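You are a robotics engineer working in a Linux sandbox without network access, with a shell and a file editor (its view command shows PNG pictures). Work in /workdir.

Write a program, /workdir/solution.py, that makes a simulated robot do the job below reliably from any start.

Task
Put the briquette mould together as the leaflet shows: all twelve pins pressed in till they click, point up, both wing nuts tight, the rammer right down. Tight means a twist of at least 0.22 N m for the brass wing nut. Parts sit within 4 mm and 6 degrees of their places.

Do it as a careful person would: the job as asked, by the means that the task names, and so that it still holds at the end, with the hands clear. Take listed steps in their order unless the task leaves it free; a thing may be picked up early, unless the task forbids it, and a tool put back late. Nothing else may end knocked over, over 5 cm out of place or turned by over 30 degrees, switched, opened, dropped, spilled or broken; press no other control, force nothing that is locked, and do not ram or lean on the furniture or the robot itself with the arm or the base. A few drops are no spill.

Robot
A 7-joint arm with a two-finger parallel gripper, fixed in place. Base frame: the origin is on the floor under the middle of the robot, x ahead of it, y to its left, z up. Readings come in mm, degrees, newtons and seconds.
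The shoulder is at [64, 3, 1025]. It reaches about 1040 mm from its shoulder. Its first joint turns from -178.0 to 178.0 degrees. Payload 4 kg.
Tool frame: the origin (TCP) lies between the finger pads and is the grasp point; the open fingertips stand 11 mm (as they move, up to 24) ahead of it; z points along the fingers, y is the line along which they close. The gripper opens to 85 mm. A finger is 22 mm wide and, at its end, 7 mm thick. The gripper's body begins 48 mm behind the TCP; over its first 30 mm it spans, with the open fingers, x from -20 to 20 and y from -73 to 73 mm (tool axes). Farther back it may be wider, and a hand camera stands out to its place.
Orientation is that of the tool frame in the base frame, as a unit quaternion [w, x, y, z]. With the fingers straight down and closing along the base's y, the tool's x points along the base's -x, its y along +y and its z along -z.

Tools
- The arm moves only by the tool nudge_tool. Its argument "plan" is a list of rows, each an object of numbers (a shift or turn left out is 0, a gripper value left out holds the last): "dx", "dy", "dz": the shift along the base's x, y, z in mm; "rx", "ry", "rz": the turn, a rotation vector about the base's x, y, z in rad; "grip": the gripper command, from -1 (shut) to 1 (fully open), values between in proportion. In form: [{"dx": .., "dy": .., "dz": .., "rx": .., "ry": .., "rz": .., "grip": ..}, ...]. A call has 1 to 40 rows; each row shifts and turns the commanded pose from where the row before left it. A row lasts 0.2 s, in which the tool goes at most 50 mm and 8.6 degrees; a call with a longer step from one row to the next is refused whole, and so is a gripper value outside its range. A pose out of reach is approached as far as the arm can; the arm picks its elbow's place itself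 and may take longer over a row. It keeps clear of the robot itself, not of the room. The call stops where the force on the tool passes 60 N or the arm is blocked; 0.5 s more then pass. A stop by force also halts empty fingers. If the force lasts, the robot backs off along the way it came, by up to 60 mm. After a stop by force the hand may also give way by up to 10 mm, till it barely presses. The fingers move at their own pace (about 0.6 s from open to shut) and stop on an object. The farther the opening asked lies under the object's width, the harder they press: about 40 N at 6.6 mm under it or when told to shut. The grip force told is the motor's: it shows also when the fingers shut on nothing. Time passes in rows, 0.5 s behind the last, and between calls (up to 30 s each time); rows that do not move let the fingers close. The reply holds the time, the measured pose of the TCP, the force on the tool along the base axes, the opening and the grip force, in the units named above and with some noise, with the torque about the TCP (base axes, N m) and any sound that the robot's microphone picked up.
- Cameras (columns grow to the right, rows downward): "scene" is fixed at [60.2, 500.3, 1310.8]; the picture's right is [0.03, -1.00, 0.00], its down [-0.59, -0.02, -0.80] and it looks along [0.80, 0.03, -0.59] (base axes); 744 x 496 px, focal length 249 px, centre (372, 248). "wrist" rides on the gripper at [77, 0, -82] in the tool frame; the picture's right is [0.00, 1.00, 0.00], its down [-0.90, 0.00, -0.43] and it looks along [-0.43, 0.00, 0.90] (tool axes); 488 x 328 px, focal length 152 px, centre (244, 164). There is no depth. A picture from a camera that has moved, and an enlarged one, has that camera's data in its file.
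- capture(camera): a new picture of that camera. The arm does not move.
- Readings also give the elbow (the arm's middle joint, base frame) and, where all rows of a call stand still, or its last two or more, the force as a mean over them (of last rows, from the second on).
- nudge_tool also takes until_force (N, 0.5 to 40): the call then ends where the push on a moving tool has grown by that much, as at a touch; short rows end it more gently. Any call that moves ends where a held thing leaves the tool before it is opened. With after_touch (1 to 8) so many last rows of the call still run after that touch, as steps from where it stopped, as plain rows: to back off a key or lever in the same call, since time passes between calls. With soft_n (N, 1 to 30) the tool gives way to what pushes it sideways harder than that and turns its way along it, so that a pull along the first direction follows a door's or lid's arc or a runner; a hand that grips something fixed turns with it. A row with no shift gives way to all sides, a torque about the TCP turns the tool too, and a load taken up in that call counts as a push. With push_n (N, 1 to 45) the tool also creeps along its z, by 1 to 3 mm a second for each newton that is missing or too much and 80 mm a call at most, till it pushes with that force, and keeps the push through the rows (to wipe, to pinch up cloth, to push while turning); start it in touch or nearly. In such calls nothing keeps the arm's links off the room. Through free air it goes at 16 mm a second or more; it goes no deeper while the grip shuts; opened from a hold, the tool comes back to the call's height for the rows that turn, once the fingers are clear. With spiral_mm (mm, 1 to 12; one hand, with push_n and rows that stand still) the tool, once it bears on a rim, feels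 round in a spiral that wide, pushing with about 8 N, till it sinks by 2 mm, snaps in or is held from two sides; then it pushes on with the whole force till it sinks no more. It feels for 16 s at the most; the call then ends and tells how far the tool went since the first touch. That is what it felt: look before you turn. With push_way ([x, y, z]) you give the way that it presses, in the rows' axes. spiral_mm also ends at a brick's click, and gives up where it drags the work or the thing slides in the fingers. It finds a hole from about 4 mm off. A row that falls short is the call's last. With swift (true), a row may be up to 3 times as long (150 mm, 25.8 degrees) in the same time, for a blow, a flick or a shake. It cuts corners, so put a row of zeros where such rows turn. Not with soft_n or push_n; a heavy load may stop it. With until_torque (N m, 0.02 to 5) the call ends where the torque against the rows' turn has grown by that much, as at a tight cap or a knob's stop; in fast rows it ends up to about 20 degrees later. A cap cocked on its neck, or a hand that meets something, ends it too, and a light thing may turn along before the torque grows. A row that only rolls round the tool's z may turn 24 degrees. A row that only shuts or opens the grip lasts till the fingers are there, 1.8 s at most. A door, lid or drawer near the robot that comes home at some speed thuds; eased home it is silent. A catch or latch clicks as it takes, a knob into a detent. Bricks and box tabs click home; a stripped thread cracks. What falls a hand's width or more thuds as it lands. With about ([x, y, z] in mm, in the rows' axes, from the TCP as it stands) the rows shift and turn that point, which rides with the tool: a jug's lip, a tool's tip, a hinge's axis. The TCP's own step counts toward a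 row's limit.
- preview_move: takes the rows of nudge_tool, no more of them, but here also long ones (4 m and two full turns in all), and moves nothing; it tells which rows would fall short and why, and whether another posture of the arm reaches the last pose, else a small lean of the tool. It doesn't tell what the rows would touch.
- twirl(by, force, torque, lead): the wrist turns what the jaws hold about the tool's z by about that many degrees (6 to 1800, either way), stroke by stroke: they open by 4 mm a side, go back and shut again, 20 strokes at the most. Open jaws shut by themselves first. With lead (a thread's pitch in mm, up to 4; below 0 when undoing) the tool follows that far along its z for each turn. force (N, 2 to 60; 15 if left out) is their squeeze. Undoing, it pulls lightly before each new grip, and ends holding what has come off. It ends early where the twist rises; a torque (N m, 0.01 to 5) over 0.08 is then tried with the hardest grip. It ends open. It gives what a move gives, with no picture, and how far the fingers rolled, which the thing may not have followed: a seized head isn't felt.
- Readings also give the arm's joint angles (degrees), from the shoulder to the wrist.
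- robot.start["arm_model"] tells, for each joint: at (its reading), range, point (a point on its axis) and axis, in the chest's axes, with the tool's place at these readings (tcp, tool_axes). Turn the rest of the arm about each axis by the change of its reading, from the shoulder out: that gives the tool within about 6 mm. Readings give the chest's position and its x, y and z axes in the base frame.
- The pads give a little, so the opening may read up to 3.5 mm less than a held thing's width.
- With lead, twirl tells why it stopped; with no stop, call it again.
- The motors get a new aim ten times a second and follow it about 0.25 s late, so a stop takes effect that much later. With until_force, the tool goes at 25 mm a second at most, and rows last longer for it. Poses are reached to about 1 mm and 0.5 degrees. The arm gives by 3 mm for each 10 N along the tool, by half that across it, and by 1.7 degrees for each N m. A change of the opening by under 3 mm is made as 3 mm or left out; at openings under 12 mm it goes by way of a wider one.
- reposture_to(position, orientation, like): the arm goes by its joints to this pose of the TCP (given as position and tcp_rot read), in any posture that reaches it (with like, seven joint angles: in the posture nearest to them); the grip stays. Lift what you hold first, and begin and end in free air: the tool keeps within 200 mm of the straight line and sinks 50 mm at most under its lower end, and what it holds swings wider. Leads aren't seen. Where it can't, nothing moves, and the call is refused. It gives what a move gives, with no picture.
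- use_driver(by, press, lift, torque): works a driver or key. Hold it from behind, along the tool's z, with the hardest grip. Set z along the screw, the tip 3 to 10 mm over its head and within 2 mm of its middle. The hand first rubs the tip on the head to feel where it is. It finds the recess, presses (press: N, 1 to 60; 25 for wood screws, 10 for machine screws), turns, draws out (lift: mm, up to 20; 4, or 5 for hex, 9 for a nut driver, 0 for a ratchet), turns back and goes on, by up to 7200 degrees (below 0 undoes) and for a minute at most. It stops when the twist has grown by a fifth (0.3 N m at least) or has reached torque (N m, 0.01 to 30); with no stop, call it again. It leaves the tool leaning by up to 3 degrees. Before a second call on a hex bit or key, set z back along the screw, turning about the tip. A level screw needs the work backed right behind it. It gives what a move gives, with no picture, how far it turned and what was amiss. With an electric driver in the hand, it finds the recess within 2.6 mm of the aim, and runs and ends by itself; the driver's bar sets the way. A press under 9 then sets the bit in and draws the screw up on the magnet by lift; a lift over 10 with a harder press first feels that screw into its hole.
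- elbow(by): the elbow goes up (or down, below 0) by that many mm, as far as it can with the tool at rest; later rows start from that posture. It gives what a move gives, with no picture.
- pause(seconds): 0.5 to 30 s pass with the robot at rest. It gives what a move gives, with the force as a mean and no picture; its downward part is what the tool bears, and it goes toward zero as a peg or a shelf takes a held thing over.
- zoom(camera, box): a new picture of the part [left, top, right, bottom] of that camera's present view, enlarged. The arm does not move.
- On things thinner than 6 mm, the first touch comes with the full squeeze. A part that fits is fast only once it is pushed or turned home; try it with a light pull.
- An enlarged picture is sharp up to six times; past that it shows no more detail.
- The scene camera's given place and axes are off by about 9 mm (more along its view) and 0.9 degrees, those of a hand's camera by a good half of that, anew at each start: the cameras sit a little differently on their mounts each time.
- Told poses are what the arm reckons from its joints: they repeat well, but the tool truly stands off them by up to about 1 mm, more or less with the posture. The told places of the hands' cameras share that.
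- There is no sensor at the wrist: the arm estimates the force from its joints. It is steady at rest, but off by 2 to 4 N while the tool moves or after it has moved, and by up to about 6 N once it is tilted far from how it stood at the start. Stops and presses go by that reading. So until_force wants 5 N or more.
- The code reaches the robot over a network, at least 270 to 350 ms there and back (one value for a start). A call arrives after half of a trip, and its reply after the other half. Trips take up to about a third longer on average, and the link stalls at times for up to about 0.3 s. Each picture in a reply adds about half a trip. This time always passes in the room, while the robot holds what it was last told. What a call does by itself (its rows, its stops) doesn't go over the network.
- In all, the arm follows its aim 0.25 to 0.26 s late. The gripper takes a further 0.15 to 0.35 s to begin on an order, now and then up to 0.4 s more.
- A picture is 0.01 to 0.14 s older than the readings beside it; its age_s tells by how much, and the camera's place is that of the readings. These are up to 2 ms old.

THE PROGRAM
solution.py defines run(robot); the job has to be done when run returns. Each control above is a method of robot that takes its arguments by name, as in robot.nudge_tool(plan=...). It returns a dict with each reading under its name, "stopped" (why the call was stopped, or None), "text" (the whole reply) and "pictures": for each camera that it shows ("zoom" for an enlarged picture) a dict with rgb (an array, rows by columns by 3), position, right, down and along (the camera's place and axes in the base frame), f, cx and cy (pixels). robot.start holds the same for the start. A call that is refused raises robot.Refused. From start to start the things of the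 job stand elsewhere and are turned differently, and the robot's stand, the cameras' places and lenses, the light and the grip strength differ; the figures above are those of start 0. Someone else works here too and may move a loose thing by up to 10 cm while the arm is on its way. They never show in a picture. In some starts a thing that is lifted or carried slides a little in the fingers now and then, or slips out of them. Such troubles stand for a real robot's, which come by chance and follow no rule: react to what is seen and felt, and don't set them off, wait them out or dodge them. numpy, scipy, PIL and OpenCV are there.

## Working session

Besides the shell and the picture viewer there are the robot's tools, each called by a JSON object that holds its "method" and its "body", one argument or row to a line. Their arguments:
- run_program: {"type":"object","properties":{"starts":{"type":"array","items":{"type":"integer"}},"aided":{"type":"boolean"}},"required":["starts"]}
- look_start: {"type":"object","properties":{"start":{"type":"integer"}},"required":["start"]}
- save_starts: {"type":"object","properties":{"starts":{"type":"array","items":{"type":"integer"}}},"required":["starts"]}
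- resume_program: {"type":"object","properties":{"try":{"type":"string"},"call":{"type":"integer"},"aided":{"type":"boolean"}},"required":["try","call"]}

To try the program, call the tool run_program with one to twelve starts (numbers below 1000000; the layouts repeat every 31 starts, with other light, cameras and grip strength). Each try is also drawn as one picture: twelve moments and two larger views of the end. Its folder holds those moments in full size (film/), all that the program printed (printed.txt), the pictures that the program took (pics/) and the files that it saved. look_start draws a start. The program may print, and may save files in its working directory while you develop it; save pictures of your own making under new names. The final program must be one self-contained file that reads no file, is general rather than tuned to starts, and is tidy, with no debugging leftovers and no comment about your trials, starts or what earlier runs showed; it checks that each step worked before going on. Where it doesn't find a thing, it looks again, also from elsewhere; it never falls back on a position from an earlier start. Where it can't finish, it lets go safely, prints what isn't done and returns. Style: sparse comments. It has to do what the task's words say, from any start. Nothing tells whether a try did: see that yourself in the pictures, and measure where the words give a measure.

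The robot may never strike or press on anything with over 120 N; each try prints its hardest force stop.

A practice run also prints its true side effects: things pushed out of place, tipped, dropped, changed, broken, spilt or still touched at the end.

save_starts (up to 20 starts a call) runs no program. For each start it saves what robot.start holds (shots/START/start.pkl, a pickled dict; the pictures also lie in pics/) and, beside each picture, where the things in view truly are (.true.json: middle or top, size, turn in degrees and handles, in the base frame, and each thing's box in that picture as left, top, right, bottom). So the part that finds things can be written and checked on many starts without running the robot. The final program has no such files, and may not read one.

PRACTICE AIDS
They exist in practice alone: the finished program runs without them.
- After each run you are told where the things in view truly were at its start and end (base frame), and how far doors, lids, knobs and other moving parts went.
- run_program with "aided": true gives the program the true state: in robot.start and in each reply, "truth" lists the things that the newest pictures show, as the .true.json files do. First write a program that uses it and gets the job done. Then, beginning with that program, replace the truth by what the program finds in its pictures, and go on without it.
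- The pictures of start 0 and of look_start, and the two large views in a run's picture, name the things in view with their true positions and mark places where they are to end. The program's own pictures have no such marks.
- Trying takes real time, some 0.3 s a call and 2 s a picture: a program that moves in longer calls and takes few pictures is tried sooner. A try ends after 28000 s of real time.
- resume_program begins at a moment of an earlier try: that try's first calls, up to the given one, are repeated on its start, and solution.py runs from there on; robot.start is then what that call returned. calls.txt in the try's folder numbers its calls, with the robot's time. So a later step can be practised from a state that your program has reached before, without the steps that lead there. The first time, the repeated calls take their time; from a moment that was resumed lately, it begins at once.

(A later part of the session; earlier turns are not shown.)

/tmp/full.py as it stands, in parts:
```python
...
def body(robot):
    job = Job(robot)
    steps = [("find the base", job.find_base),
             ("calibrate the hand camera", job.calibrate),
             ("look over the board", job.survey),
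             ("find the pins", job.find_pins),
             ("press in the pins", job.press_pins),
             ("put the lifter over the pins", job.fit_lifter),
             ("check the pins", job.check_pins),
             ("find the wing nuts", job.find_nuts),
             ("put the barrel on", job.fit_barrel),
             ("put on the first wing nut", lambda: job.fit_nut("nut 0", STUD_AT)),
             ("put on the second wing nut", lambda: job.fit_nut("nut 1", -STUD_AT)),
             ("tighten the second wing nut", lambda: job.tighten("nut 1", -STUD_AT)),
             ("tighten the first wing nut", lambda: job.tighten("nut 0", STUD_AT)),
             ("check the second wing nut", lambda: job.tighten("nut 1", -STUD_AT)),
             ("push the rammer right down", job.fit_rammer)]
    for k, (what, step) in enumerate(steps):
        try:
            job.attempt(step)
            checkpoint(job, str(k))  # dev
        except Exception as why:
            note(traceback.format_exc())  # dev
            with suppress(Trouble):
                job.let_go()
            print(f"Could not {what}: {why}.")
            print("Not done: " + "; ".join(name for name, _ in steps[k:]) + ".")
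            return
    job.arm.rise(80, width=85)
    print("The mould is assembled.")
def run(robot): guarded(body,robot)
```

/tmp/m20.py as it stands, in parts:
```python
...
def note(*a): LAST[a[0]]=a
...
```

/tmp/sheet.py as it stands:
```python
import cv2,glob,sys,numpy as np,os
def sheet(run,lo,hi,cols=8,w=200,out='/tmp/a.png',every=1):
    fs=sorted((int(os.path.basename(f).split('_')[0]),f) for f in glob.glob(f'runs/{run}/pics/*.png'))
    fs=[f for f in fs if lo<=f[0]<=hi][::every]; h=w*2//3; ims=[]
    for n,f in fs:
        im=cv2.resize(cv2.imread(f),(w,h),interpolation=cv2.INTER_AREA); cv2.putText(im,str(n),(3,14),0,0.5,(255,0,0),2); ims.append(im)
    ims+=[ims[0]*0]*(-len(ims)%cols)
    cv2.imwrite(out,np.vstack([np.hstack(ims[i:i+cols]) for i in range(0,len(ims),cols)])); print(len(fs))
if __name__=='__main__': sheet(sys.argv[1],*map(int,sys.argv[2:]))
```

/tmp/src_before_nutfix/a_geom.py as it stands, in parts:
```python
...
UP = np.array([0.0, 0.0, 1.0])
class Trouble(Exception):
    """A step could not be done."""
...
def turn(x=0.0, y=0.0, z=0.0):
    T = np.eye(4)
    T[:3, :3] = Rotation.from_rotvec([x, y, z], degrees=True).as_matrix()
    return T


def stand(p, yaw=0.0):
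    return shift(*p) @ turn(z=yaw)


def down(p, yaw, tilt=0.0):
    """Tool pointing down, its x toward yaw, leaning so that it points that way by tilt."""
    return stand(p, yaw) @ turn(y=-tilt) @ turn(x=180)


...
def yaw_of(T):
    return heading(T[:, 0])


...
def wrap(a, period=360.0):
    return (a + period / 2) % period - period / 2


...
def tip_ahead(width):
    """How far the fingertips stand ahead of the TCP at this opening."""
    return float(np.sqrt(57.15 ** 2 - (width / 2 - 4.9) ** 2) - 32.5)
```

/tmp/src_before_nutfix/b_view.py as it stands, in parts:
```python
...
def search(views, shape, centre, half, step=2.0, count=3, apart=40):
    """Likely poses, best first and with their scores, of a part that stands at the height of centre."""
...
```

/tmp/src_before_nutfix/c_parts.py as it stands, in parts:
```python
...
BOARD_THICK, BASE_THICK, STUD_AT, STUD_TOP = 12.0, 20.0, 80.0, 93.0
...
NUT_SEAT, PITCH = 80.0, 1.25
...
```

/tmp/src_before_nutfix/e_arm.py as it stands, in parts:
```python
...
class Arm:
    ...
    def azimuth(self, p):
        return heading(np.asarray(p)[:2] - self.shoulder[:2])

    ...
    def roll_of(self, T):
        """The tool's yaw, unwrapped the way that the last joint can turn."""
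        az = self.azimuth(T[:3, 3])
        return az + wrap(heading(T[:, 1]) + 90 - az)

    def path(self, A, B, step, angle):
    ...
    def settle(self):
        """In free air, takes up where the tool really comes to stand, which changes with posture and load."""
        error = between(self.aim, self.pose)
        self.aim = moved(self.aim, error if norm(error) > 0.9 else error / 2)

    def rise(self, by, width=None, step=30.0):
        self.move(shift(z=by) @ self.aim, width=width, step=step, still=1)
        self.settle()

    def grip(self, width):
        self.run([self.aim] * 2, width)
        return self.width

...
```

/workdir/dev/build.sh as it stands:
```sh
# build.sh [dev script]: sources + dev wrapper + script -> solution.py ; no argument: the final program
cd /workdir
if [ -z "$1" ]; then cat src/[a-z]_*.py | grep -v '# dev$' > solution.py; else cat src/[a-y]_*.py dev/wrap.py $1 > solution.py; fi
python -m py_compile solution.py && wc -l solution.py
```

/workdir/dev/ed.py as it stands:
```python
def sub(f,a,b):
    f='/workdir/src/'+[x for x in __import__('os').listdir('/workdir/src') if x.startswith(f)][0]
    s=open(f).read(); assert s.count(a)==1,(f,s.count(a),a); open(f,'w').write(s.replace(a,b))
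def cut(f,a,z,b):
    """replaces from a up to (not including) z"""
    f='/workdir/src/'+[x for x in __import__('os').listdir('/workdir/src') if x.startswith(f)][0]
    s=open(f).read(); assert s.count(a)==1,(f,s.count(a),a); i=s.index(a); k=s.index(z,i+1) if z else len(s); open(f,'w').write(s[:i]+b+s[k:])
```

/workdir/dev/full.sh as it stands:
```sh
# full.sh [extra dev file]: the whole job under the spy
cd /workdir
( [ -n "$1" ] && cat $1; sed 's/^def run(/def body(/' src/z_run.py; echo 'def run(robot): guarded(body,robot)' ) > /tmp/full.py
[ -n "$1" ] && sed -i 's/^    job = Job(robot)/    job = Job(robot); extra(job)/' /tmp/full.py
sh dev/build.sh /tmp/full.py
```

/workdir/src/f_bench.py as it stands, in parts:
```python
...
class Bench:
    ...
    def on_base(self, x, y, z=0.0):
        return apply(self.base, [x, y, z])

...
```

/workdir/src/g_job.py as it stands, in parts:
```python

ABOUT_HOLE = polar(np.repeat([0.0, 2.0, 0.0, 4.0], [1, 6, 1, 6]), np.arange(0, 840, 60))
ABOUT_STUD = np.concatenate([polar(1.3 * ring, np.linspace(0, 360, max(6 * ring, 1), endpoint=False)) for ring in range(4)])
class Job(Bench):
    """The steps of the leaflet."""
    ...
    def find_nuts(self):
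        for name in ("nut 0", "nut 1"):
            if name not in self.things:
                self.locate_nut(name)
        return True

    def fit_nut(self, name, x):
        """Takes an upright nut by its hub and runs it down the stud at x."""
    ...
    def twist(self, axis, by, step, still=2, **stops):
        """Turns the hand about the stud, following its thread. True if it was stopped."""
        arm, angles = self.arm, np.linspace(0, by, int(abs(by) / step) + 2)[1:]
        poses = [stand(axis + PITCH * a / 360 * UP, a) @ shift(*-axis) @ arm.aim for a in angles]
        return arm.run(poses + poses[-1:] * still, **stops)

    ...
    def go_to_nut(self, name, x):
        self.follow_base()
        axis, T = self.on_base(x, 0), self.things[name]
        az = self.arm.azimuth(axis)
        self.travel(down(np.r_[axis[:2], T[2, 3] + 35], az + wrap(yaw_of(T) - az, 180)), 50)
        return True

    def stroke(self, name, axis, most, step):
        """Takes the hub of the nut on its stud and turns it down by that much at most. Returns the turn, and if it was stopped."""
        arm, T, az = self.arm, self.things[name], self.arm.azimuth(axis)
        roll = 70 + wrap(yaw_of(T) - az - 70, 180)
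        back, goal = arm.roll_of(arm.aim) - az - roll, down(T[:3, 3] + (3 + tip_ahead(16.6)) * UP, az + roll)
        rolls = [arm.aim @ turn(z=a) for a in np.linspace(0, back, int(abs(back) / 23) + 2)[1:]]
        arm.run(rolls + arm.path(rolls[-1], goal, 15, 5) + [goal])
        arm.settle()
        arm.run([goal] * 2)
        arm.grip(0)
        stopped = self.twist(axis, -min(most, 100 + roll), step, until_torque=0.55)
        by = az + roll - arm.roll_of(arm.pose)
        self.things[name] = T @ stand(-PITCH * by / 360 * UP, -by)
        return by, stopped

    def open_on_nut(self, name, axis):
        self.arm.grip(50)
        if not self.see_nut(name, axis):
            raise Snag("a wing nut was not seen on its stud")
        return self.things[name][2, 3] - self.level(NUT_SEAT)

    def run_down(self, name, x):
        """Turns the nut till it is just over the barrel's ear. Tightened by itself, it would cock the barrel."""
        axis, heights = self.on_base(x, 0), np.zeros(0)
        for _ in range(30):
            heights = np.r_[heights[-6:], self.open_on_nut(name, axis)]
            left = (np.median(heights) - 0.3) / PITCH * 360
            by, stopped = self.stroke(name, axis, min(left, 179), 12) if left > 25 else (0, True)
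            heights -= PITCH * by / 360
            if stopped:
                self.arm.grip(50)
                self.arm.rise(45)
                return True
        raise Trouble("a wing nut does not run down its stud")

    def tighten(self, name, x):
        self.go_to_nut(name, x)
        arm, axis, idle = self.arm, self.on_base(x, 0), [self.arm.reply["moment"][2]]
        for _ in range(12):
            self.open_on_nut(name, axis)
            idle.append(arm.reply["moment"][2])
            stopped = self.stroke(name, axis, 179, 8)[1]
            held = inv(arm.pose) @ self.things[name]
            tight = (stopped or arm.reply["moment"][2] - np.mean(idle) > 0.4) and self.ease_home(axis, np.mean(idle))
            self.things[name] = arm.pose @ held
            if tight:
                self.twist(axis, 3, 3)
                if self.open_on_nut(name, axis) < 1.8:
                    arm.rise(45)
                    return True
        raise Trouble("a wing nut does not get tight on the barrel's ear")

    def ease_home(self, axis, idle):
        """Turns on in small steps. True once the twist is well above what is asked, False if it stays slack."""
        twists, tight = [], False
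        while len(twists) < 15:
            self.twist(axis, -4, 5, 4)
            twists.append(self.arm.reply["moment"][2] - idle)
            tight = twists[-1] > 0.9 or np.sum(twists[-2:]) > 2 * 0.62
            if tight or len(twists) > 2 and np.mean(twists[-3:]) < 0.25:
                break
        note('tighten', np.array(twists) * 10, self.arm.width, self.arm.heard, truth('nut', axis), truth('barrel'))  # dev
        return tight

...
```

View /workdir/runs/045_start110/film.png

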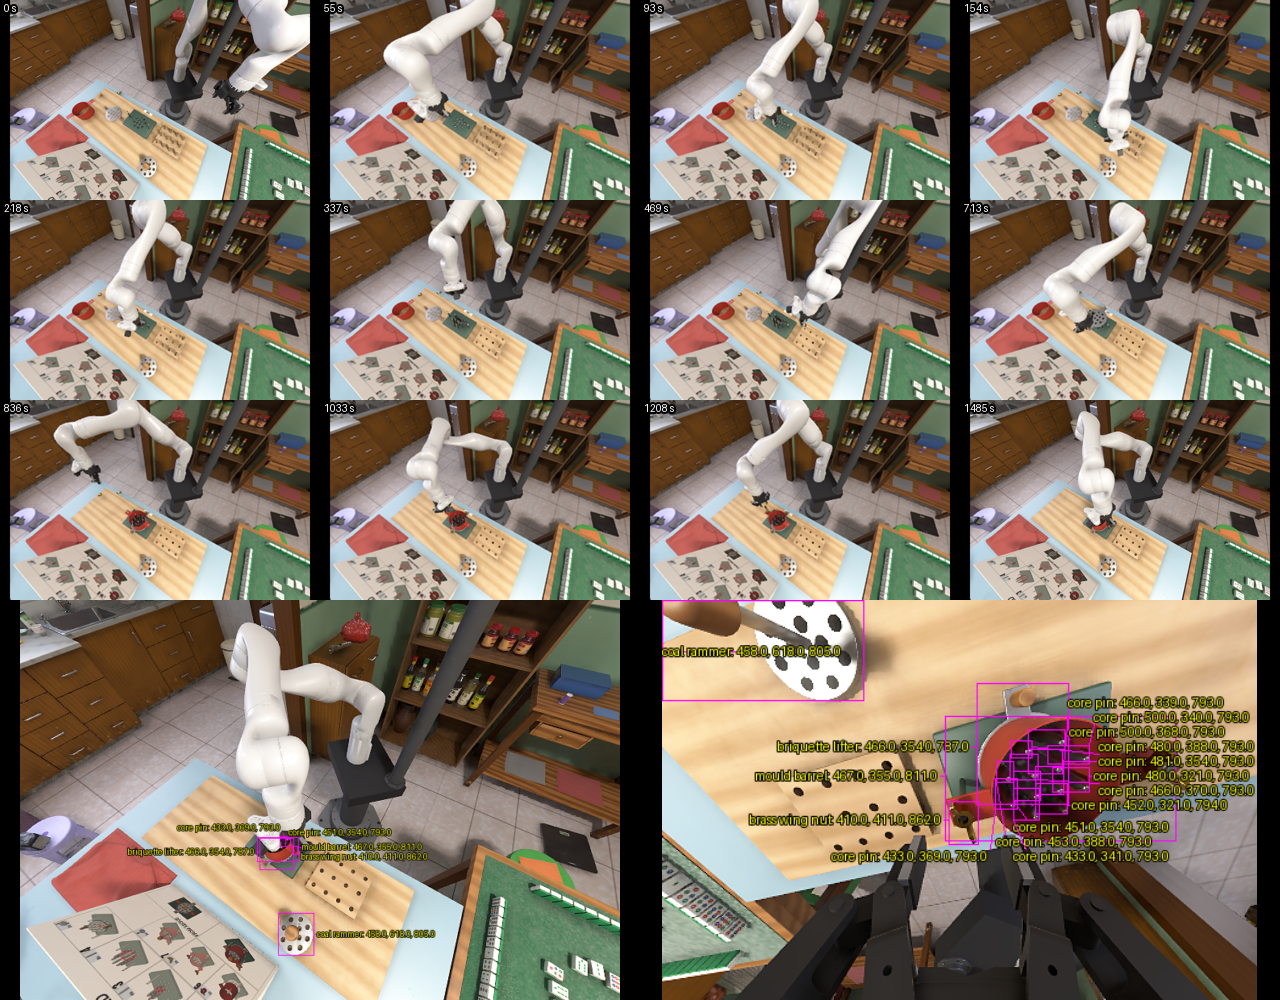

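```bash
cd /workdir && python - <<'E'
import glob,re,numpy as np
for f in sorted(glob.glob('runs/0[34]*/notes.txt')):
    L=open(f).read().split('\n'); cp=-1; d={}
    for l in L:
        m=re.search(r'checkpoint (\d+)',l)
        if m: cp=int(m[1])
        m=re.search(r'on stud (\S+) (\S+)',l)
        if m: d.setdefault(cp+1,[]).append(float(m[1])-80)
    if 13 in d and 9 in d:
        print(f[5:-10],'n0 strokes',len(d[9]),'last',np.round(d[9][-3:],1),'| n1',len(d.get(10,[])),np.round(d.get(10,[])[-2:],1),'| t1',np.round(d[11],1),'| t0',np.round(d[12],1),'| t1',np.round(d[13][-1:],1))
E
python /tmp/sheet.py 045_start110 440 700 6 260; ls runs/045_start110/pics | grep png | awk -F_ '$1>440' | tr '\n' ' '
```

```text
032_start31 n0 strokes 12 last [1.2 0.4 0.2] | n1 12 [1.2 0.6] | t1 [-0.6 -0.7] | t0 [ 0.5  0.1 -0.3 -0.1] | t1 [-0.8]
032_start33 n0 strokes 12 last [ 1.5  0.6 -0.1] | n1 12 [1.7 1. ] | t1 [-0.1 -0. ] | t0 [-0.1 -0.4] | t1 [-0.4]
032_start35 n0 strokes 11 last [1.2 0.7 0.4] | n1 12 [ 0.5 -1. ] | t1 [-0.6 -0.1 -1. ] | t0 [-0.2  0.3 -0.3 -1.1] | t1 [-0.8]
032_start39 n0 strokes 13 last [ 1.1  0.2 -0.6] | n1 12 [1.6 1. ] | t1 [-0.3 -0.4] | t0 [-0.6 -0.6] | t1 [-0.4]
032_start43 n0 strokes 12 last [0.9 0.6 0.2] | n1 12 [1.1 0.8] | t1 [-0.8 -1.2] | t0 [-0.3  0.1 -0.5] | t1 [-1.2]
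032_start45 n0 strokes 11 last [1.  0.6 0.5] | n1 12 [ 0.4 -0.8] | t1 [-0.1 -0.3 -1.2] | t0 [ 0.4  0.  -0.3 -0.7] | t1 [-0.9]
032_start47 n0 strokes 13 last [ 1.1  0.8 -0.1] | n1 12 [1.5 1.5] | t1 [1.1 0.4 0.2] | t0 [0.5 0.1] | t1 [0.7]
032_start49 n0 strokes 12 last [1.3 0.8 0.3] | n1 12 [1.5 0.6] | t1 [-0.3 -0.6] | t0 [0.8 0.1 0.2] | t1 [-0.5]
033_start32 n0 strokes 12 last [ 1.3  0.8 -0.1] | n1 12 [1.5 0.8] | t1 [-0.6 -0.9] | t0 [-0.1  0.6 -0.5] | t1 [-1.2]
033_start34 n0 strokes 12 last [ 1.4  0.8 -0. ] | n1 12 [1.6 1. ] | t1 [-0.1 -0.1] | t0 [ 0.5 -0.2] | t1 [-0.1]
033_start36 n0 strokes 10 last [1.6 1.1 0.7] | n1 11 [0.7 0.1] | t1 [-0.1 -0.9 -1.2] | t0 [ 0.4  0.  -0.7 -0.8] | t1 [-0.9]
033_start37 n0 strokes 12 last [1.4 0.9 0.2] | n1 12 [1.4 0.6] | t1 [-0.3 -0.1] | t0 [-0.  -0.1 -0.1 -0.2] | t1 [-0.4]
033_start38 n0 strokes 11 last [1.4 1.  0.3] | n1 12 [1.  0.3] | t1 [ 0.  -0.8] | t0 [ 0.3 -0.1 -0.3] | t1 [-1.1]
033_start40 n0 strokes 11 last [1.2 0.8 0.3] | n1 12 [ 0.7 -0.2] | t1 [ 0.1 -0.5] | t0 [ 0.3 -0.3 -1.  -0.6 -0.6] | t1 [-0.8]
033_start41 n0 strokes 12 last [ 1.2  0.8 -0.2] | n1 13 [ 0.2 -0.8] | t1 [-0.7 -0.6] | t0 [-0.2 -0.4 -0.3 -0.2] | t1 [-0.5]
033_start42 n0 strokes 13 last [ 1.   0.5 -0.1] | n1 12 [1.6 1.1] | t1 [-0.3 -0.2] | t0 [-0.3  0. ] | t1 [-0.1]
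033_start44 n0 strokes 12 last [1.4 0.8 0.2] | n1 13 [ 0.6 -0.5] | t1 [-0.2 -0.6] | t0 [-0.   0.3 -0.2] | t1 [-0.7]
033_start46 n0 strokes 12 last [1.1 0.4 0. ] | n1 12 [1.2 0.3] | t1 [-0.5 -0.6] | t0 [ 0.4  0.2 -0.4] | t1 [-0.4]
038_start50 n0 strokes 12 last [1.1 0.5 0.5] | n1 12 [1.6 1. ] | t1 [-0.6 -0.9] | t0 [-0.3 -0.1 -0.2] | t1 [-0.3]
038_start75 n0 strokes 12 last [1.3 0.7 0.2] | n1 12 [1.1 1. ] | t1 [-0.4 -0.5] | t0 [ 0.4 -0.1 -0.3  0.2] | t1 [-0.2]
044_start22 n0 strokes 12 last [ 1.4  0.7 -0.2] | n1 12 [ 0.7 -0.3] | t1 [ 0.2  0.5 -0.7] | t0 [-0.  -0.7] | t1 [-1.]
044_start23 n0 strokes 12 last [ 1.2 -0.5  0.5] | n1 12 [ 0.7 -0.1] | t1 [ 0.2 -0.2 -0.9] | t0 [ 1.2 -0.5  0.3] | t1 [-0.9]
044_start30 n0 strokes 12 last [1.  0.5 0. ] | n1 11 [0.7 0.3] | t1 [ 0.8 -0.  -0.6] | t0 [ 0.2 -0.2 -0.6 -0.5] | t1 [-0.5]
044_start53 n0 strokes 11 last [1.3 0.6 0.8] | n1 13 [0.7 0.5] | t1 [ 0.2 -0.4 -0.7] | t0 [ 0.8  0.2 -0.6  0. ] | t1 [-0.5]
044_start79 n0 strokes 12 last [1.5 1.  0. ] | n1 12 [0.9 0. ] | t1 [ 0.2 -0.7] | t0 [ 0.3 -0.2] | t1 [-0.5]
46
441_zoom.png 448_zoom.png 450_zoom.png 452_zoom.png 454_zoom.png 457_zoom.png 459_zoom.png 464_zoom.png 471_zoom.png 477_zoom.png 484_zoom.png 490_zoom.png 496_zoom.png 503_zoom.png 509_zoom.png 515_zoom.png 521_zoom.png 528_zoom.png 534_zoom.png 540_zoom.png 546_zoom.png 557_zoom.png 559_zoom.png 561_zoom.png 563_zoom.png 565_zoom.png 569_zoom.png 581_zoom.png 583_zoom.png 585_zoom.png 587_zoom.png 590_zoom.png 595_zoom.png 602_zoom.png 608_zoom.png 614_zoom.png 626_zoom.png 629_zoom.png 638_zoom.png 647_zoom.png 657_zoom.png 667_zoom.png 676_zoom.png 687_zoom.png 695_zoom.png 697_zoom.png 706_zoom.png 708_zoom.png 716_zoom.png 718_zoom.png 726_zoom.png 728_zoom.png 736_zoom.png 738_zoom.png 746_zoom.png 
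```

View /tmp/a.png

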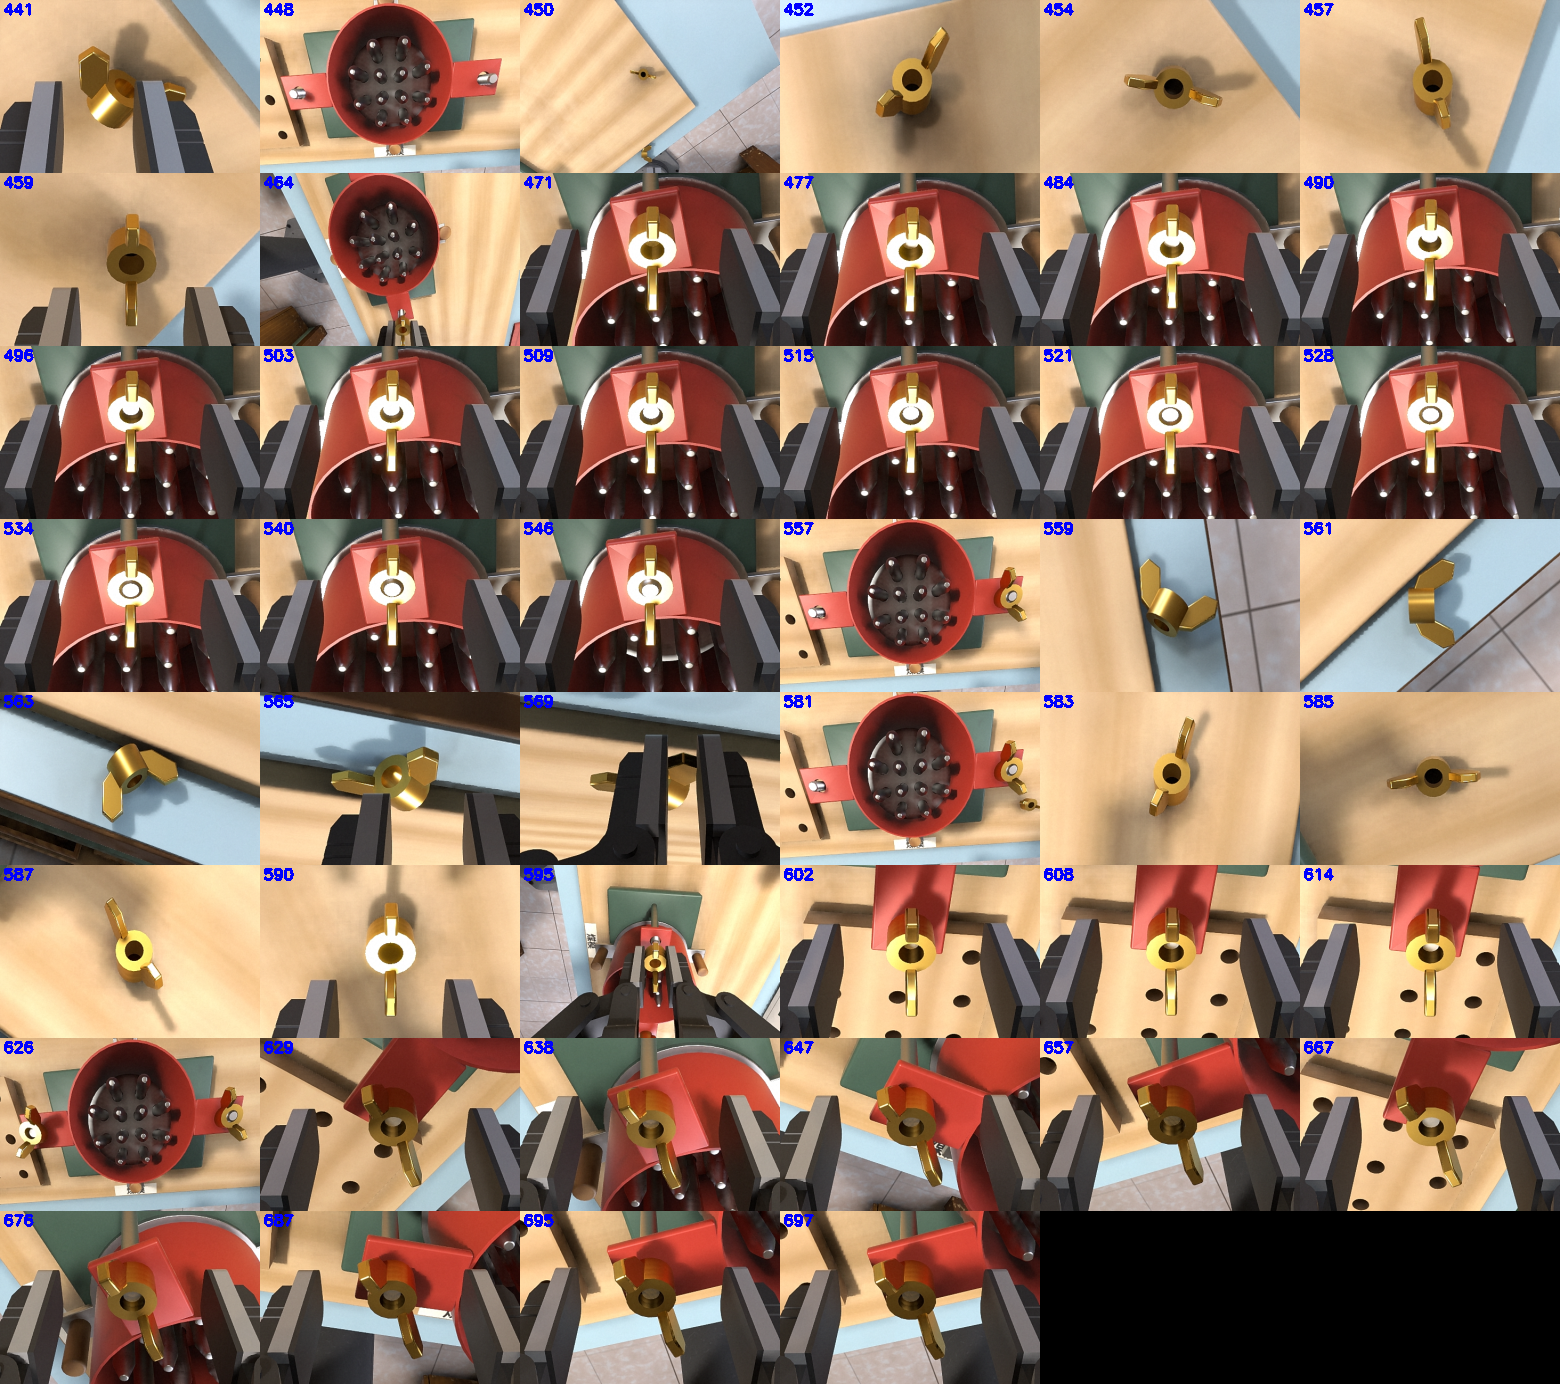

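```bash
cd /workdir && awk '{print $4}' runs/045_start109/calls.txt | head -560 | uniq -c | awk '{n+=$1; if ($2=="nudge_tool" && $1>9) print n-$1+1, n, $1}'; python /tmp/sheet.py 045_start109 1 520 10 160
```

```text
138 187 50
212 225 14
256 304 49
404 414 11
436 445 10
490 538 49
105
```

View /tmp/a.png

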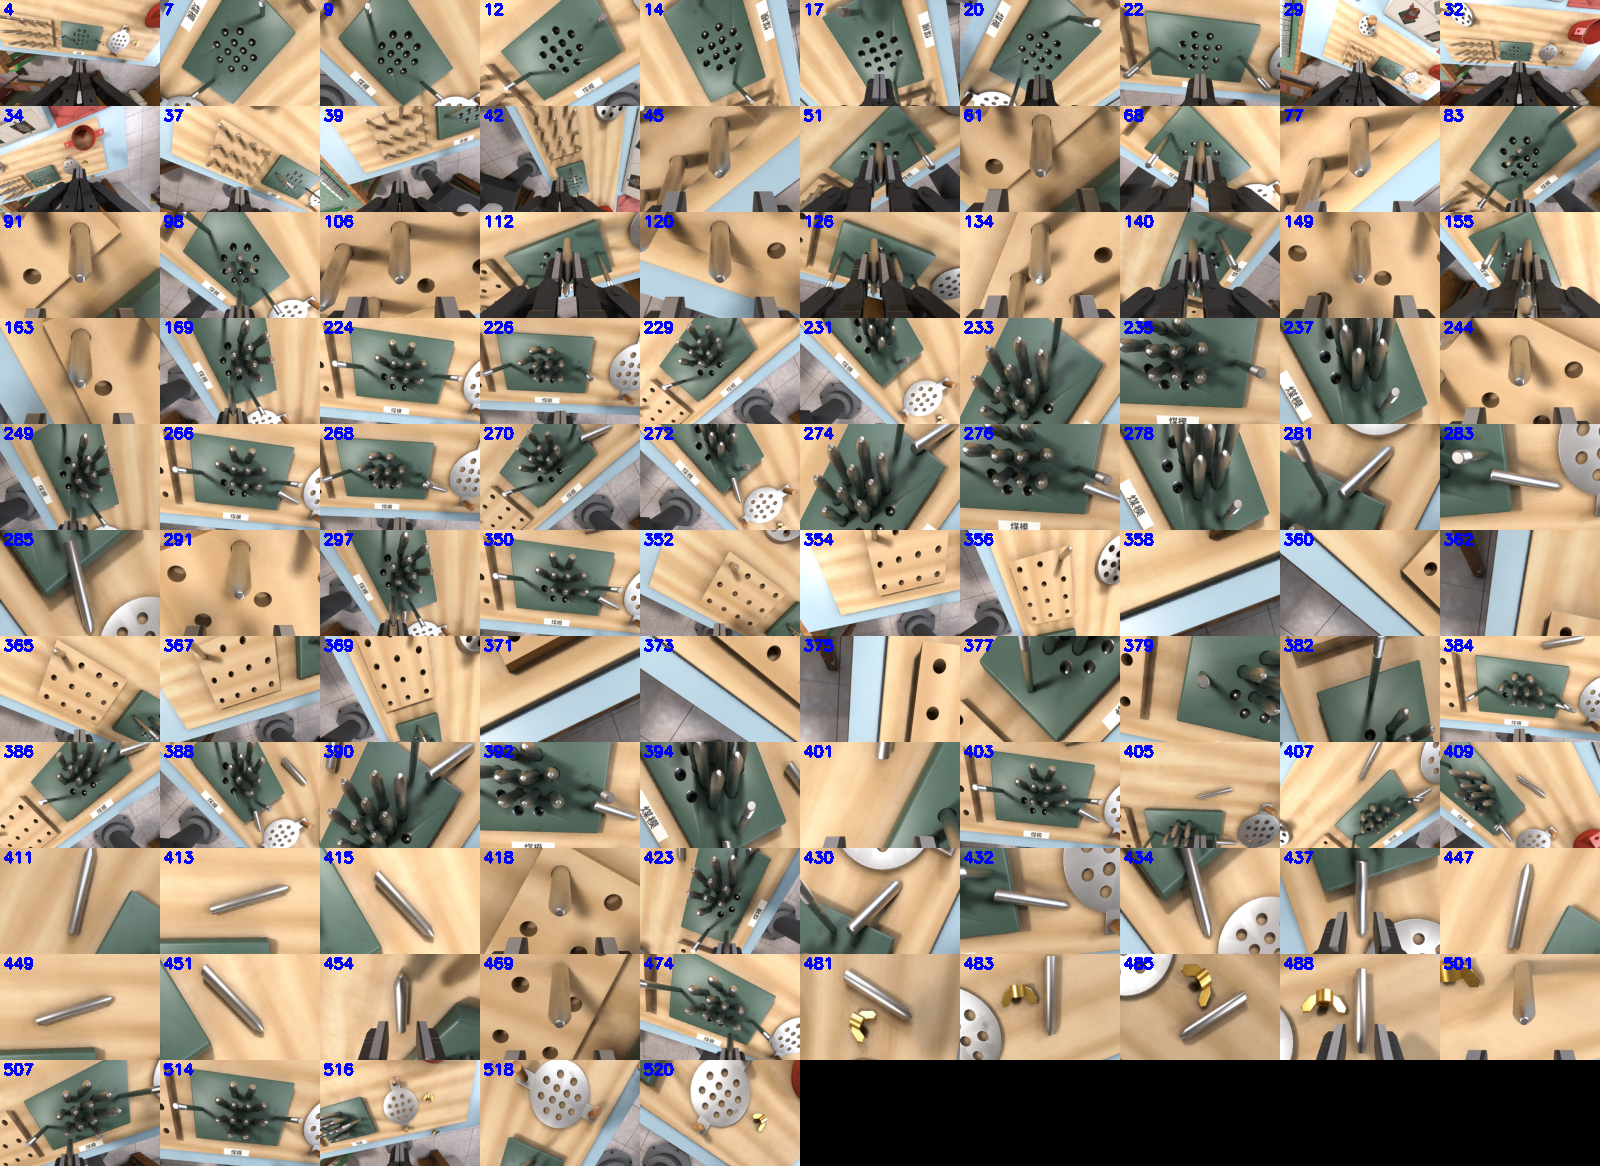

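```bash
cd /workdir && python - <<'E'
import sys; sys.path.insert(0,'dev')
from ed import *
cut('g_','''    def stroke(self''','''    def open_on_nut(''','''    def stroke(self, name, axis, most, step, torque=0.55):
        """Takes the nut on its stud by the hub and turns it by that much at most, down if positive.

        Returns the turn, and if it was stopped."""
        arm, T, az, way = self.arm, self.things[name], self.arm.azimuth(axis), np.sign(most)
        roll = 70 * way + wrap(yaw_of(T) - az - 70 * way, 180)
        back, goal = arm.roll_of(arm.aim) - az - roll, down(T[:3, 3] + (3 + tip_ahead(16.6)) * UP, az + roll)
        rolls = [arm.aim @ turn(z=a) for a in np.linspace(0, back, int(abs(back) / 23) + 2)[1:]]
        arm.run(rolls + arm.path(rolls[-1], goal, 15, 5) + [goal])
        arm.settle()
        arm.run([goal] * 2)
        arm.grip(0)
        stopped = self.twist(axis, -way * min(abs(most), 100 + way * roll), step, until_torque=torque)
        by = az + roll - arm.roll_of(arm.pose)
        self.things[name] = T @ stand(-PITCH * by / 360 * UP, -by)
        return by, stopped

''')
sub('g_','left = (np.median(heights) - 0.3) / PITCH * 360','left = (np.median(heights) - 0.8) / PITCH * 360')
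cut('g_','''    def tighten(self''','''    def ease_home(''','''    def tighten_nuts(self):
        """Tightens the nuts in turn till both hold. If one gets tight too high up, the other has cocked the barrel."""
        (other, this), holding, allowed = NUTS, 0, 1.8
        while holding < 3:
            if self.tighten(*this) < allowed:
                this, other, holding = other, this, holding + 1
            elif allowed < 3:
                self.slacken(*other)
                holding, allowed = 0, allowed + 0.5
            else:
                raise Trouble("a wing nut does not come down to its place")
        return True

    def tighten(self, name, x):
        """Returns how far over its place the nut has got tight."""
        self.go_to_nut(name, x)
        arm, axis, idle, heights = self.arm, self.on_base(x, 0), [self.arm.reply["moment"][2]], []
        for _ in range(16):
            self.open_on_nut(name, axis)
            idle.append(arm.reply["moment"][2])
            stopped = self.stroke(name, axis, 179, 8)[1]
            held = inv(arm.pose) @ self.things[name]
            tight = (stopped or arm.reply["moment"][2] - np.mean(idle) > 0.4) and self.ease_home(axis, np.mean(idle))
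            self.things[name] = arm.pose @ held
            if tight:
                self.twist(axis, 3, 3)
                heights.append(self.open_on_nut(name, axis))
                if heights[-1] < 1.8 or len(heights) > 1:
                    arm.rise(45)
                    return heights[-1]
        raise Trouble("a wing nut does not get tight on the barrel's ear")

    def slacken(self, name, x):
        """Turns the nut back by about half a turn."""
        self.go_to_nut(name, x)
        axis, left = self.on_base(x, 0), 179
        for _ in range(4):
            self.open_on_nut(name, axis)
            if left < 25:
                break
            left += self.stroke(name, axis, -left, 8, 1.5)[0]
            note('slacken', left, self.arm.reply['moment'][2], self.arm.reply['stopped'])  # dev
        self.arm.grip(50)
        self.arm.rise(45)

''')
sub('g_','''ABOUT_HOLE = polar''','''NUTS = ("nut 0", STUD_AT), ("nut 1", -STUD_AT)
ABOUT_HOLE = polar''')
sub('g_','''        for name in ("nut 0", "nut 1"):
            if name not in self.things:''','''        for name, _ in NUTS:
            if name not in self.things:''')
cut('z_','''             ("put on the first wing nut"''','''             ("push the rammer''','''             ("put on the first wing nut", lambda: job.fit_nut(*NUTS[0])),
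             ("put on the second wing nut", lambda: job.fit_nut(*NUTS[1])),
             ("tighten the wing nuts", job.tighten_nuts),
''')
E
cat > /tmp/cock.py <<'E'
def extra(j):
    o=j.open_on_nut; rd=j.run_down
    def run_down(name,x):
        j.open_on_nut=(lambda n,a: o(n,a)+1.9) if name=='nut 0' else o
        try: return rd(name,x)
        finally: j.open_on_nut=o
    j.run_down=run_down
E
sh dev/full.sh /tmp/cock.py
```

```text
2485 solution.py
```

{"method": "run_program", "body": {
  "starts": [109,110,47]
}}

```text
start 109: the program crashed; ended at 923 s after 434 calls; force stops 0; side effects: none; picture: runs/046_start109/film.png
truly, at the start (base frame, mm): briquette lifter middle [583.0, 308.0, 767.0], turned -45.0 degrees; mould barrel middle [778.0, 319.0, 784.0], turned -45.0 degrees; coal rammer middle [372.0, 774.0, 805.0], turned -165.0 degrees; core pin middle [180.0, 633.0, 789.0], turned -45.0 degrees; core pin middle [211.0, 602.0, 789.0], turned -45.0 degrees; core pin middle [242.0, 571.0, 789.0], turned -45.0 degrees; core pin middle [273.0, 540.0, 789.0], turned -45.0 degrees; core pin middle [215.0, 668.0, 789.0], turned -45.0 degrees; core pin middle [247.0, 637.0, 789.0], turned -45.0 degrees; core pin middle [278.0, 606.0, 789.0], turned -45.0 degrees; core pin middle [309.0, 575.0, 789.0], turned -45.0 degrees; core pin middle [251.0, 704.0, 789.0], turned -45.0 degrees; core pin middle [282.0, 673.0, 789.0], turned -45.0 degrees; core pin middle [313.0, 641.0, 789.0], turned -45.0 degrees; core pin middle [344.0, 610.0, 789.0], turned -45.0 degrees; brass wing nut middle [575.0, 133.0, 743.0], turned 96.0 degrees
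truly, at the end (base frame, mm): briquette lifter middle [431.0, 460.0, 787.0], turned 135.0 degrees; mould barrel middle [433.0, 459.0, 810.0], turned 135.0 degrees; coal rammer middle [372.0, 774.0, 805.0], turned -165.0 degrees; core pin middle [445.0, 426.0, 793.0], turned -49.0 degrees; core pin middle [445.0, 493.0, 794.0], turned -42.0 degrees; core pin middle [416.0, 460.0, 794.0], turned -45.0 degrees; core pin middle [446.0, 460.0, 793.0], turned -45.0 degrees; core pin middle [417.0, 426.0, 794.0], turned -41.0 degrees; core pin middle [417.0, 493.0, 793.0], turned -49.0 degrees; core pin middle [465.0, 473.0, 793.0], turned -47.0 degrees; core pin middle [431.0, 475.0, 793.0], turned -45.0 degrees; core pin middle [398.0, 446.0, 793.0], turned -98.0 degrees; core pin middle [398.0, 474.0, 793.0], turned -138.0 degrees; core pin middle [465.0, 446.0, 793.0], turned -41.0 degrees; core pin middle [431.0, 444.0, 793.0], turned -45.0 degrees; brass wing nut middle [575.0, 133.0, 743.0], turned 96.0 degrees
Trying again: the pin 2 slipped from the fingers.
Trying again: the pin 0 slipped from the fingers.
Trying again: the pin 0 slipped from the fingers.
Could not put on the first wing nut: Spy.__getattr__.<locals>.f() takes 0 positional arguments but 1 was given.
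Not done: put on the first wing nut; put on the second wing nut; tighten the wing nuts; push the rammer right down.
Traceback (most recent call last):
  File "solution.py", line 2485, in run
    def run(robot): guarded(body,robot)
                    ~~~~~~~^^^^^^^^^^^^
  File "solution.py", line 2436, in guarded
    pickle.dump(dict(views=LOG,calls=Spy.calls,state=STATE),open('log.pkl','wb')); open('notes.txt','w').write('\n'.join(TXT)+'\n')
    ~~~~~~~~~~~^^^^^^^^^^^^^^^^^^^^^^^^^^^^^^^^^^^^^^^^^^^^^^^^^^^^^^^^^^^^^^^^^^
AttributeError: Can't get local object 'extra.<locals>.run_down'

start 110: the program crashed; ended at 893 s after 410 calls; force stops 0; side effects: none; picture: runs/046_start110/film.png
truly, at the start (base frame, mm): briquette lifter middle [643.0, 233.0, 767.0], turned -135.0 degrees; mould barrel middle [837.0, 181.0, 784.0], turned 35.0 degrees; coal rammer middle [458.0, 618.0, 805.0], turned 168.0 degrees; core pin middle [215.0, 527.0, 789.0], turned -45.0 degrees; core pin middle [247.0, 496.0, 789.0], turned -45.0 degrees; core pin middle [278.0, 465.0, 789.0], turned -45.0 degrees; core pin middle [309.0, 434.0, 789.0], turned -45.0 degrees; core pin middle [251.0, 562.0, 789.0], turned -45.0 degrees; core pin middle [282.0, 531.0, 789.0], turned -45.0 degrees; core pin middle [313.0, 500.0, 789.0], turned -45.0 degrees; core pin middle [344.0, 469.0, 789.0], turned -45.0 degrees; core pin middle [286.0, 598.0, 789.0], turned -45.0 degrees; core pin middle [317.0, 567.0, 789.0], turned -45.0 degrees; core pin middle [348.0, 535.0, 789.0], turned -45.0 degrees; core pin middle [380.0, 504.0, 789.0], turned -45.0 degrees; brass wing nut middle [600.0, 43.0, 743.0], turned 5.0 degrees
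truly, at the end (base frame, mm): briquette lifter middle [467.0, 354.0, 787.0], turned 135.0 degrees; mould barrel middle [467.0, 354.0, 811.0], turned -45.0 degrees; coal rammer middle [458.0, 618.0, 805.0], turned 168.0 degrees; core pin middle [481.0, 320.0, 793.0], turned -52.0 degrees; core pin middle [480.0, 388.0, 794.0], turned -44.0 degrees; core pin middle [451.0, 354.0, 793.0], turned -45.0 degrees; core pin middle [482.0, 354.0, 793.0], turned -45.0 degrees; core pin middle [453.0, 320.0, 794.0], turned -42.0 degrees; core pin middle [453.0, 388.0, 793.0], turned -46.0 degrees; core pin middle [500.0, 368.0, 793.0], turned -48.0 degrees; core pin middle [467.0, 369.0, 793.0], turned -46.0 degrees; core pin middle [433.0, 340.0, 794.0], turned -52.0 degrees; core pin middle [433.0, 368.0, 793.0], turned -44.0 degrees; core pin middle [500.0, 340.0, 794.0], turned -44.0 degrees; core pin middle [467.0, 339.0, 793.0], turned -45.0 degrees; brass wing nut middle [600.0, 43.0, 743.0], turned 5.0 degrees
Trying again: the pin 9 slipped from the fingers.
Could not put on the first wing nut: Spy.__getattr__.<locals>.f() takes 0 positional arguments but 1 was given.
Not done: put on the first wing nut; put on the second wing nut; tighten the wing nuts; push the rammer right down.
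Traceback (most recent call last):
  File "solution.py", line 2485, in run
    def run(robot): guarded(body,robot)
                    ~~~~~~~^^^^^^^^^^^^
  File "solution.py", line 2436, in guarded
    pickle.dump(dict(views=LOG,calls=Spy.calls,state=STATE),open('log.pkl','wb')); open('notes.txt','w').write('\n'.join(TXT)+'\n')
    ~~~~~~~~~~~^^^^^^^^^^^^^^^^^^^^^^^^^^^^^^^^^^^^^^^^^^^^^^^^^^^^^^^^^^^^^^^^^^
AttributeError: Can't get local object 'extra.<locals>.run_down'

start 47: the program crashed; ended at 828 s after 375 calls; force stops 0; side effects: none; picture: runs/046_start47/film.png
truly, at the start (base frame, mm): briquette lifter middle [583.0, 308.0, 767.0], turned -45.0 degrees; mould barrel middle [778.0, 318.0, 784.0], turned -45.0 degrees; coal rammer middle [373.0, 774.0, 805.0], turned -165.0 degrees; core pin middle [180.0, 633.0, 789.0], turned -45.0 degrees; core pin middle [211.0, 602.0, 789.0], turned -45.0 degrees; core pin middle [243.0, 571.0, 789.0], turned -45.0 degrees; core pin middle [274.0, 540.0, 789.0], turned -45.0 degrees; core pin middle [216.0, 668.0, 789.0], turned -45.0 degrees; core pin middle [247.0, 637.0, 789.0], turned -45.0 degrees; core pin middle [278.0, 606.0, 789.0], turned -45.0 degrees; core pin middle [309.0, 575.0, 789.0], turned -45.0 degrees; core pin middle [251.0, 704.0, 789.0], turned -45.0 degrees; core pin middle [282.0, 672.0, 789.0], turned -45.0 degrees; core pin middle [313.0, 641.0, 789.0], turned -45.0 degrees; core pin middle [344.0, 610.0, 789.0], turned -45.0 degrees; brass wing nut middle [575.0, 133.0, 743.0], turned 96.0 degrees
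truly, at the end (base frame, mm): briquette lifter middle [432.0, 460.0, 787.0], turned 135.0 degrees; mould barrel middle [431.0, 459.0, 812.0], turned 135.0 degrees; coal rammer middle [373.0, 774.0, 805.0], turned -166.0 degrees; core pin middle [445.0, 426.0, 793.0], turned -49.0 degrees; core pin middle [445.0, 493.0, 793.0], turned -41.0 degrees; core pin middle [416.0, 460.0, 794.0], turned -45.0 degrees; core pin middle [446.0, 459.0, 794.0], turned -45.0 degrees; core pin middle [417.0, 426.0, 794.0], turned -41.0 degrees; core pin middle [417.0, 493.0, 794.0], turned -49.0 degrees; core pin middle [465.0, 473.0, 793.0], turned -48.0 degrees; core pin middle [431.0, 475.0, 794.0], turned -45.0 degrees; core pin middle [398.0, 446.0, 794.0], turned -97.0 degrees; core pin middle [398.0, 474.0, 794.0], turned -138.0 degrees; core pin middle [465.0, 446.0, 794.0], turned -42.0 degrees; core pin middle [431.0, 444.0, 793.0], turned -45.0 degrees; brass wing nut middle [575.0, 133.0, 743.0], turned 96.0 degrees
Could not put on the first wing nut: Spy.__getattr__.<locals>.f() takes 0 positional arguments but 1 was given.
Not done: put on the first wing nut; put on the second wing nut; tighten the wing nuts; push the rammer right down.
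Traceback (most recent call last):
  File "solution.py", line 2485, in run
    def run(robot): guarded(body,robot)
                    ~~~~~~~^^^^^^^^^^^^
  File "solution.py", line 2436, in guarded
    pickle.dump(dict(views=LOG,calls=Spy.calls,state=STATE),open('log.pkl','wb')); open('notes.txt','w').write('\n'.join(TXT)+'\n')
    ~~~~~~~~~~~^^^^^^^^^^^^^^^^^^^^^^^^^^^^^^^^^^^^^^^^^^^^^^^^^^^^^^^^^^^^^^^^^^
AttributeError: Can't get local object 'extra.<locals>.run_down'
```

```bash
cd /workdir && cat > /tmp/cock.py <<'E'
_oo=Job.open_on_nut; _rd=Job.run_down
def _open(s,n,a): return _oo(s,n,a)+STATE.get('bias',0)
def _run_down(s,name,x):
    STATE['bias']=1.9*(name=='nut 0')
    try: return _rd(s,name,x)
    finally: STATE['bias']=0
Job.open_on_nut=_open; Job.run_down=_run_down
def extra(j): pass
E
python - <<'E'
import cv2,numpy as np
ims=[]
for n in (169,224,233,249,266,297,350,423,474):
    im=cv2.imread(f'/workdir/runs/045_start109/pics/{n:03d}_zoom.png'); im=cv2.resize(im,(520,350)); cv2.putText(im,str(n),(3,14),0,0.5,(255,0,0),2); ims.append(im)
cv2.imwrite('/tmp/a.png',np.vstack([np.hstack(ims[i:i+3]) for i in (0,3,6)]))
E
sed -n '130,230p' runs/045_start109/calls.txt | awk '{printf "%s:%.1f%s ", $1, $2-p, substr($4,1,1); p=$2}'; echo; sed -n '250,312p' runs/045_start109/calls.txt | awk '{printf "%s:%.1f%s ", $1, $2-p, substr($4,1,1); p=$2}'; grep -n "HOLES =" -A3 src/*.py
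```

```text
130:269.5n 131:3.2n 132:0.2z 133:1.8n 134:1.6n 135:1.2n 136:6.8n 137:0.3z 138:1.8n 139:1.8n 140:1.4n 141:1.2n 142:2.1n 143:1.4n 144:1.2n 145:2.1n 146:1.4n 147:1.2n 148:2.1n 149:1.4n 150:1.2n 151:2.1n 152:1.4n 153:1.2n 154:2.1n 155:1.4n 156:1.2n 157:2.1n 158:1.4n 159:1.2n 160:2.2n 161:1.4n 162:1.1n 163:2.2n 164:1.4n 165:1.1n 166:2.2n 167:1.4n 168:1.2n 169:2.1n 170:1.4n 171:1.2n 172:2.2n 173:1.4n 174:1.2n 175:2.2n 176:1.4n 177:1.2n 178:2.4n 179:1.6n 180:1.7n 181:1.6n 182:1.3n 183:1.8n 184:2.3n 185:2.2n 186:1.4n 187:3.0n 188:0.3z 189:1.7n 190:0.3z 191:2.7n 192:0.3z 193:3.9n 194:0.3z 195:5.6n 196:0.2z 197:3.4n 198:0.2z 199:3.4n 200:0.3z 201:2.4n 202:2.3n 203:2.2n 204:1.4n 205:3.0n 206:0.2z 207:1.8n 208:1.6n 209:1.1n 210:6.7n 211:0.3z 212:1.7n 213:1.9n 214:1.4n 215:1.2n 216:2.7n 217:1.6n 218:1.6n 219:1.6n 220:1.4n 221:1.7n 222:2.2n 223:2.2n 224:1.4n 225:3.0n 226:0.3z 227:1.8n 228:0.3z 229:2.7n 230:0.3z 
250:485.9z 251:1.8n 252:1.5n 253:1.2n 254:6.9n 255:0.3z 256:1.7n 257:1.8n 258:1.4n 259:1.1n 260:2.2n 261:1.4n 262:1.1n 263:2.2n 264:1.4n 265:1.2n 266:2.0n 267:1.4n 268:1.2n 269:2.2n 270:1.4n 271:1.2n 272:2.0n 273:1.4n 274:1.2n 275:2.1n 276:1.4n 277:1.2n 278:2.1n 279:1.3n 280:1.2n 281:2.2n 282:1.4n 283:1.2n 284:2.1n 285:1.4n 286:1.2n 287:2.0n 288:1.4n 289:1.2n 290:2.1n 291:1.4n 292:1.2n 293:2.0n 294:1.5n 295:1.1n 296:2.2n 297:1.4n 298:4.5n 299:1.1n 300:1.4n 301:2.0n 302:1.6n 303:1.4n 304:3.0n 305:0.2z 306:2.8n 307:0.3z 308:2.7n 309:0.3z 310:3.8n 311:0.3z 312:5.0n src/c_parts.py:5:HOLES = np.r_[polar(15.0, 45 + 90 * np.arange(4)), polar(36.5, 22.5 + 45 * np.arange(8))]
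src/c_parts.py-6-RACK = box(44.0 * np.arange(-1.5, 2), (-50, 0, 50), (0,))
src/c_parts.py-7-BOARD_THICK, BASE_THICK, STUD_AT, STUD_TOP = 12.0, 20.0, 80.0, 93.0
src/c_parts.py-8-PIN_LENGTH, PIN_DEPTH, PIN_GRIP = 85.0, 16.0, 28.0
```

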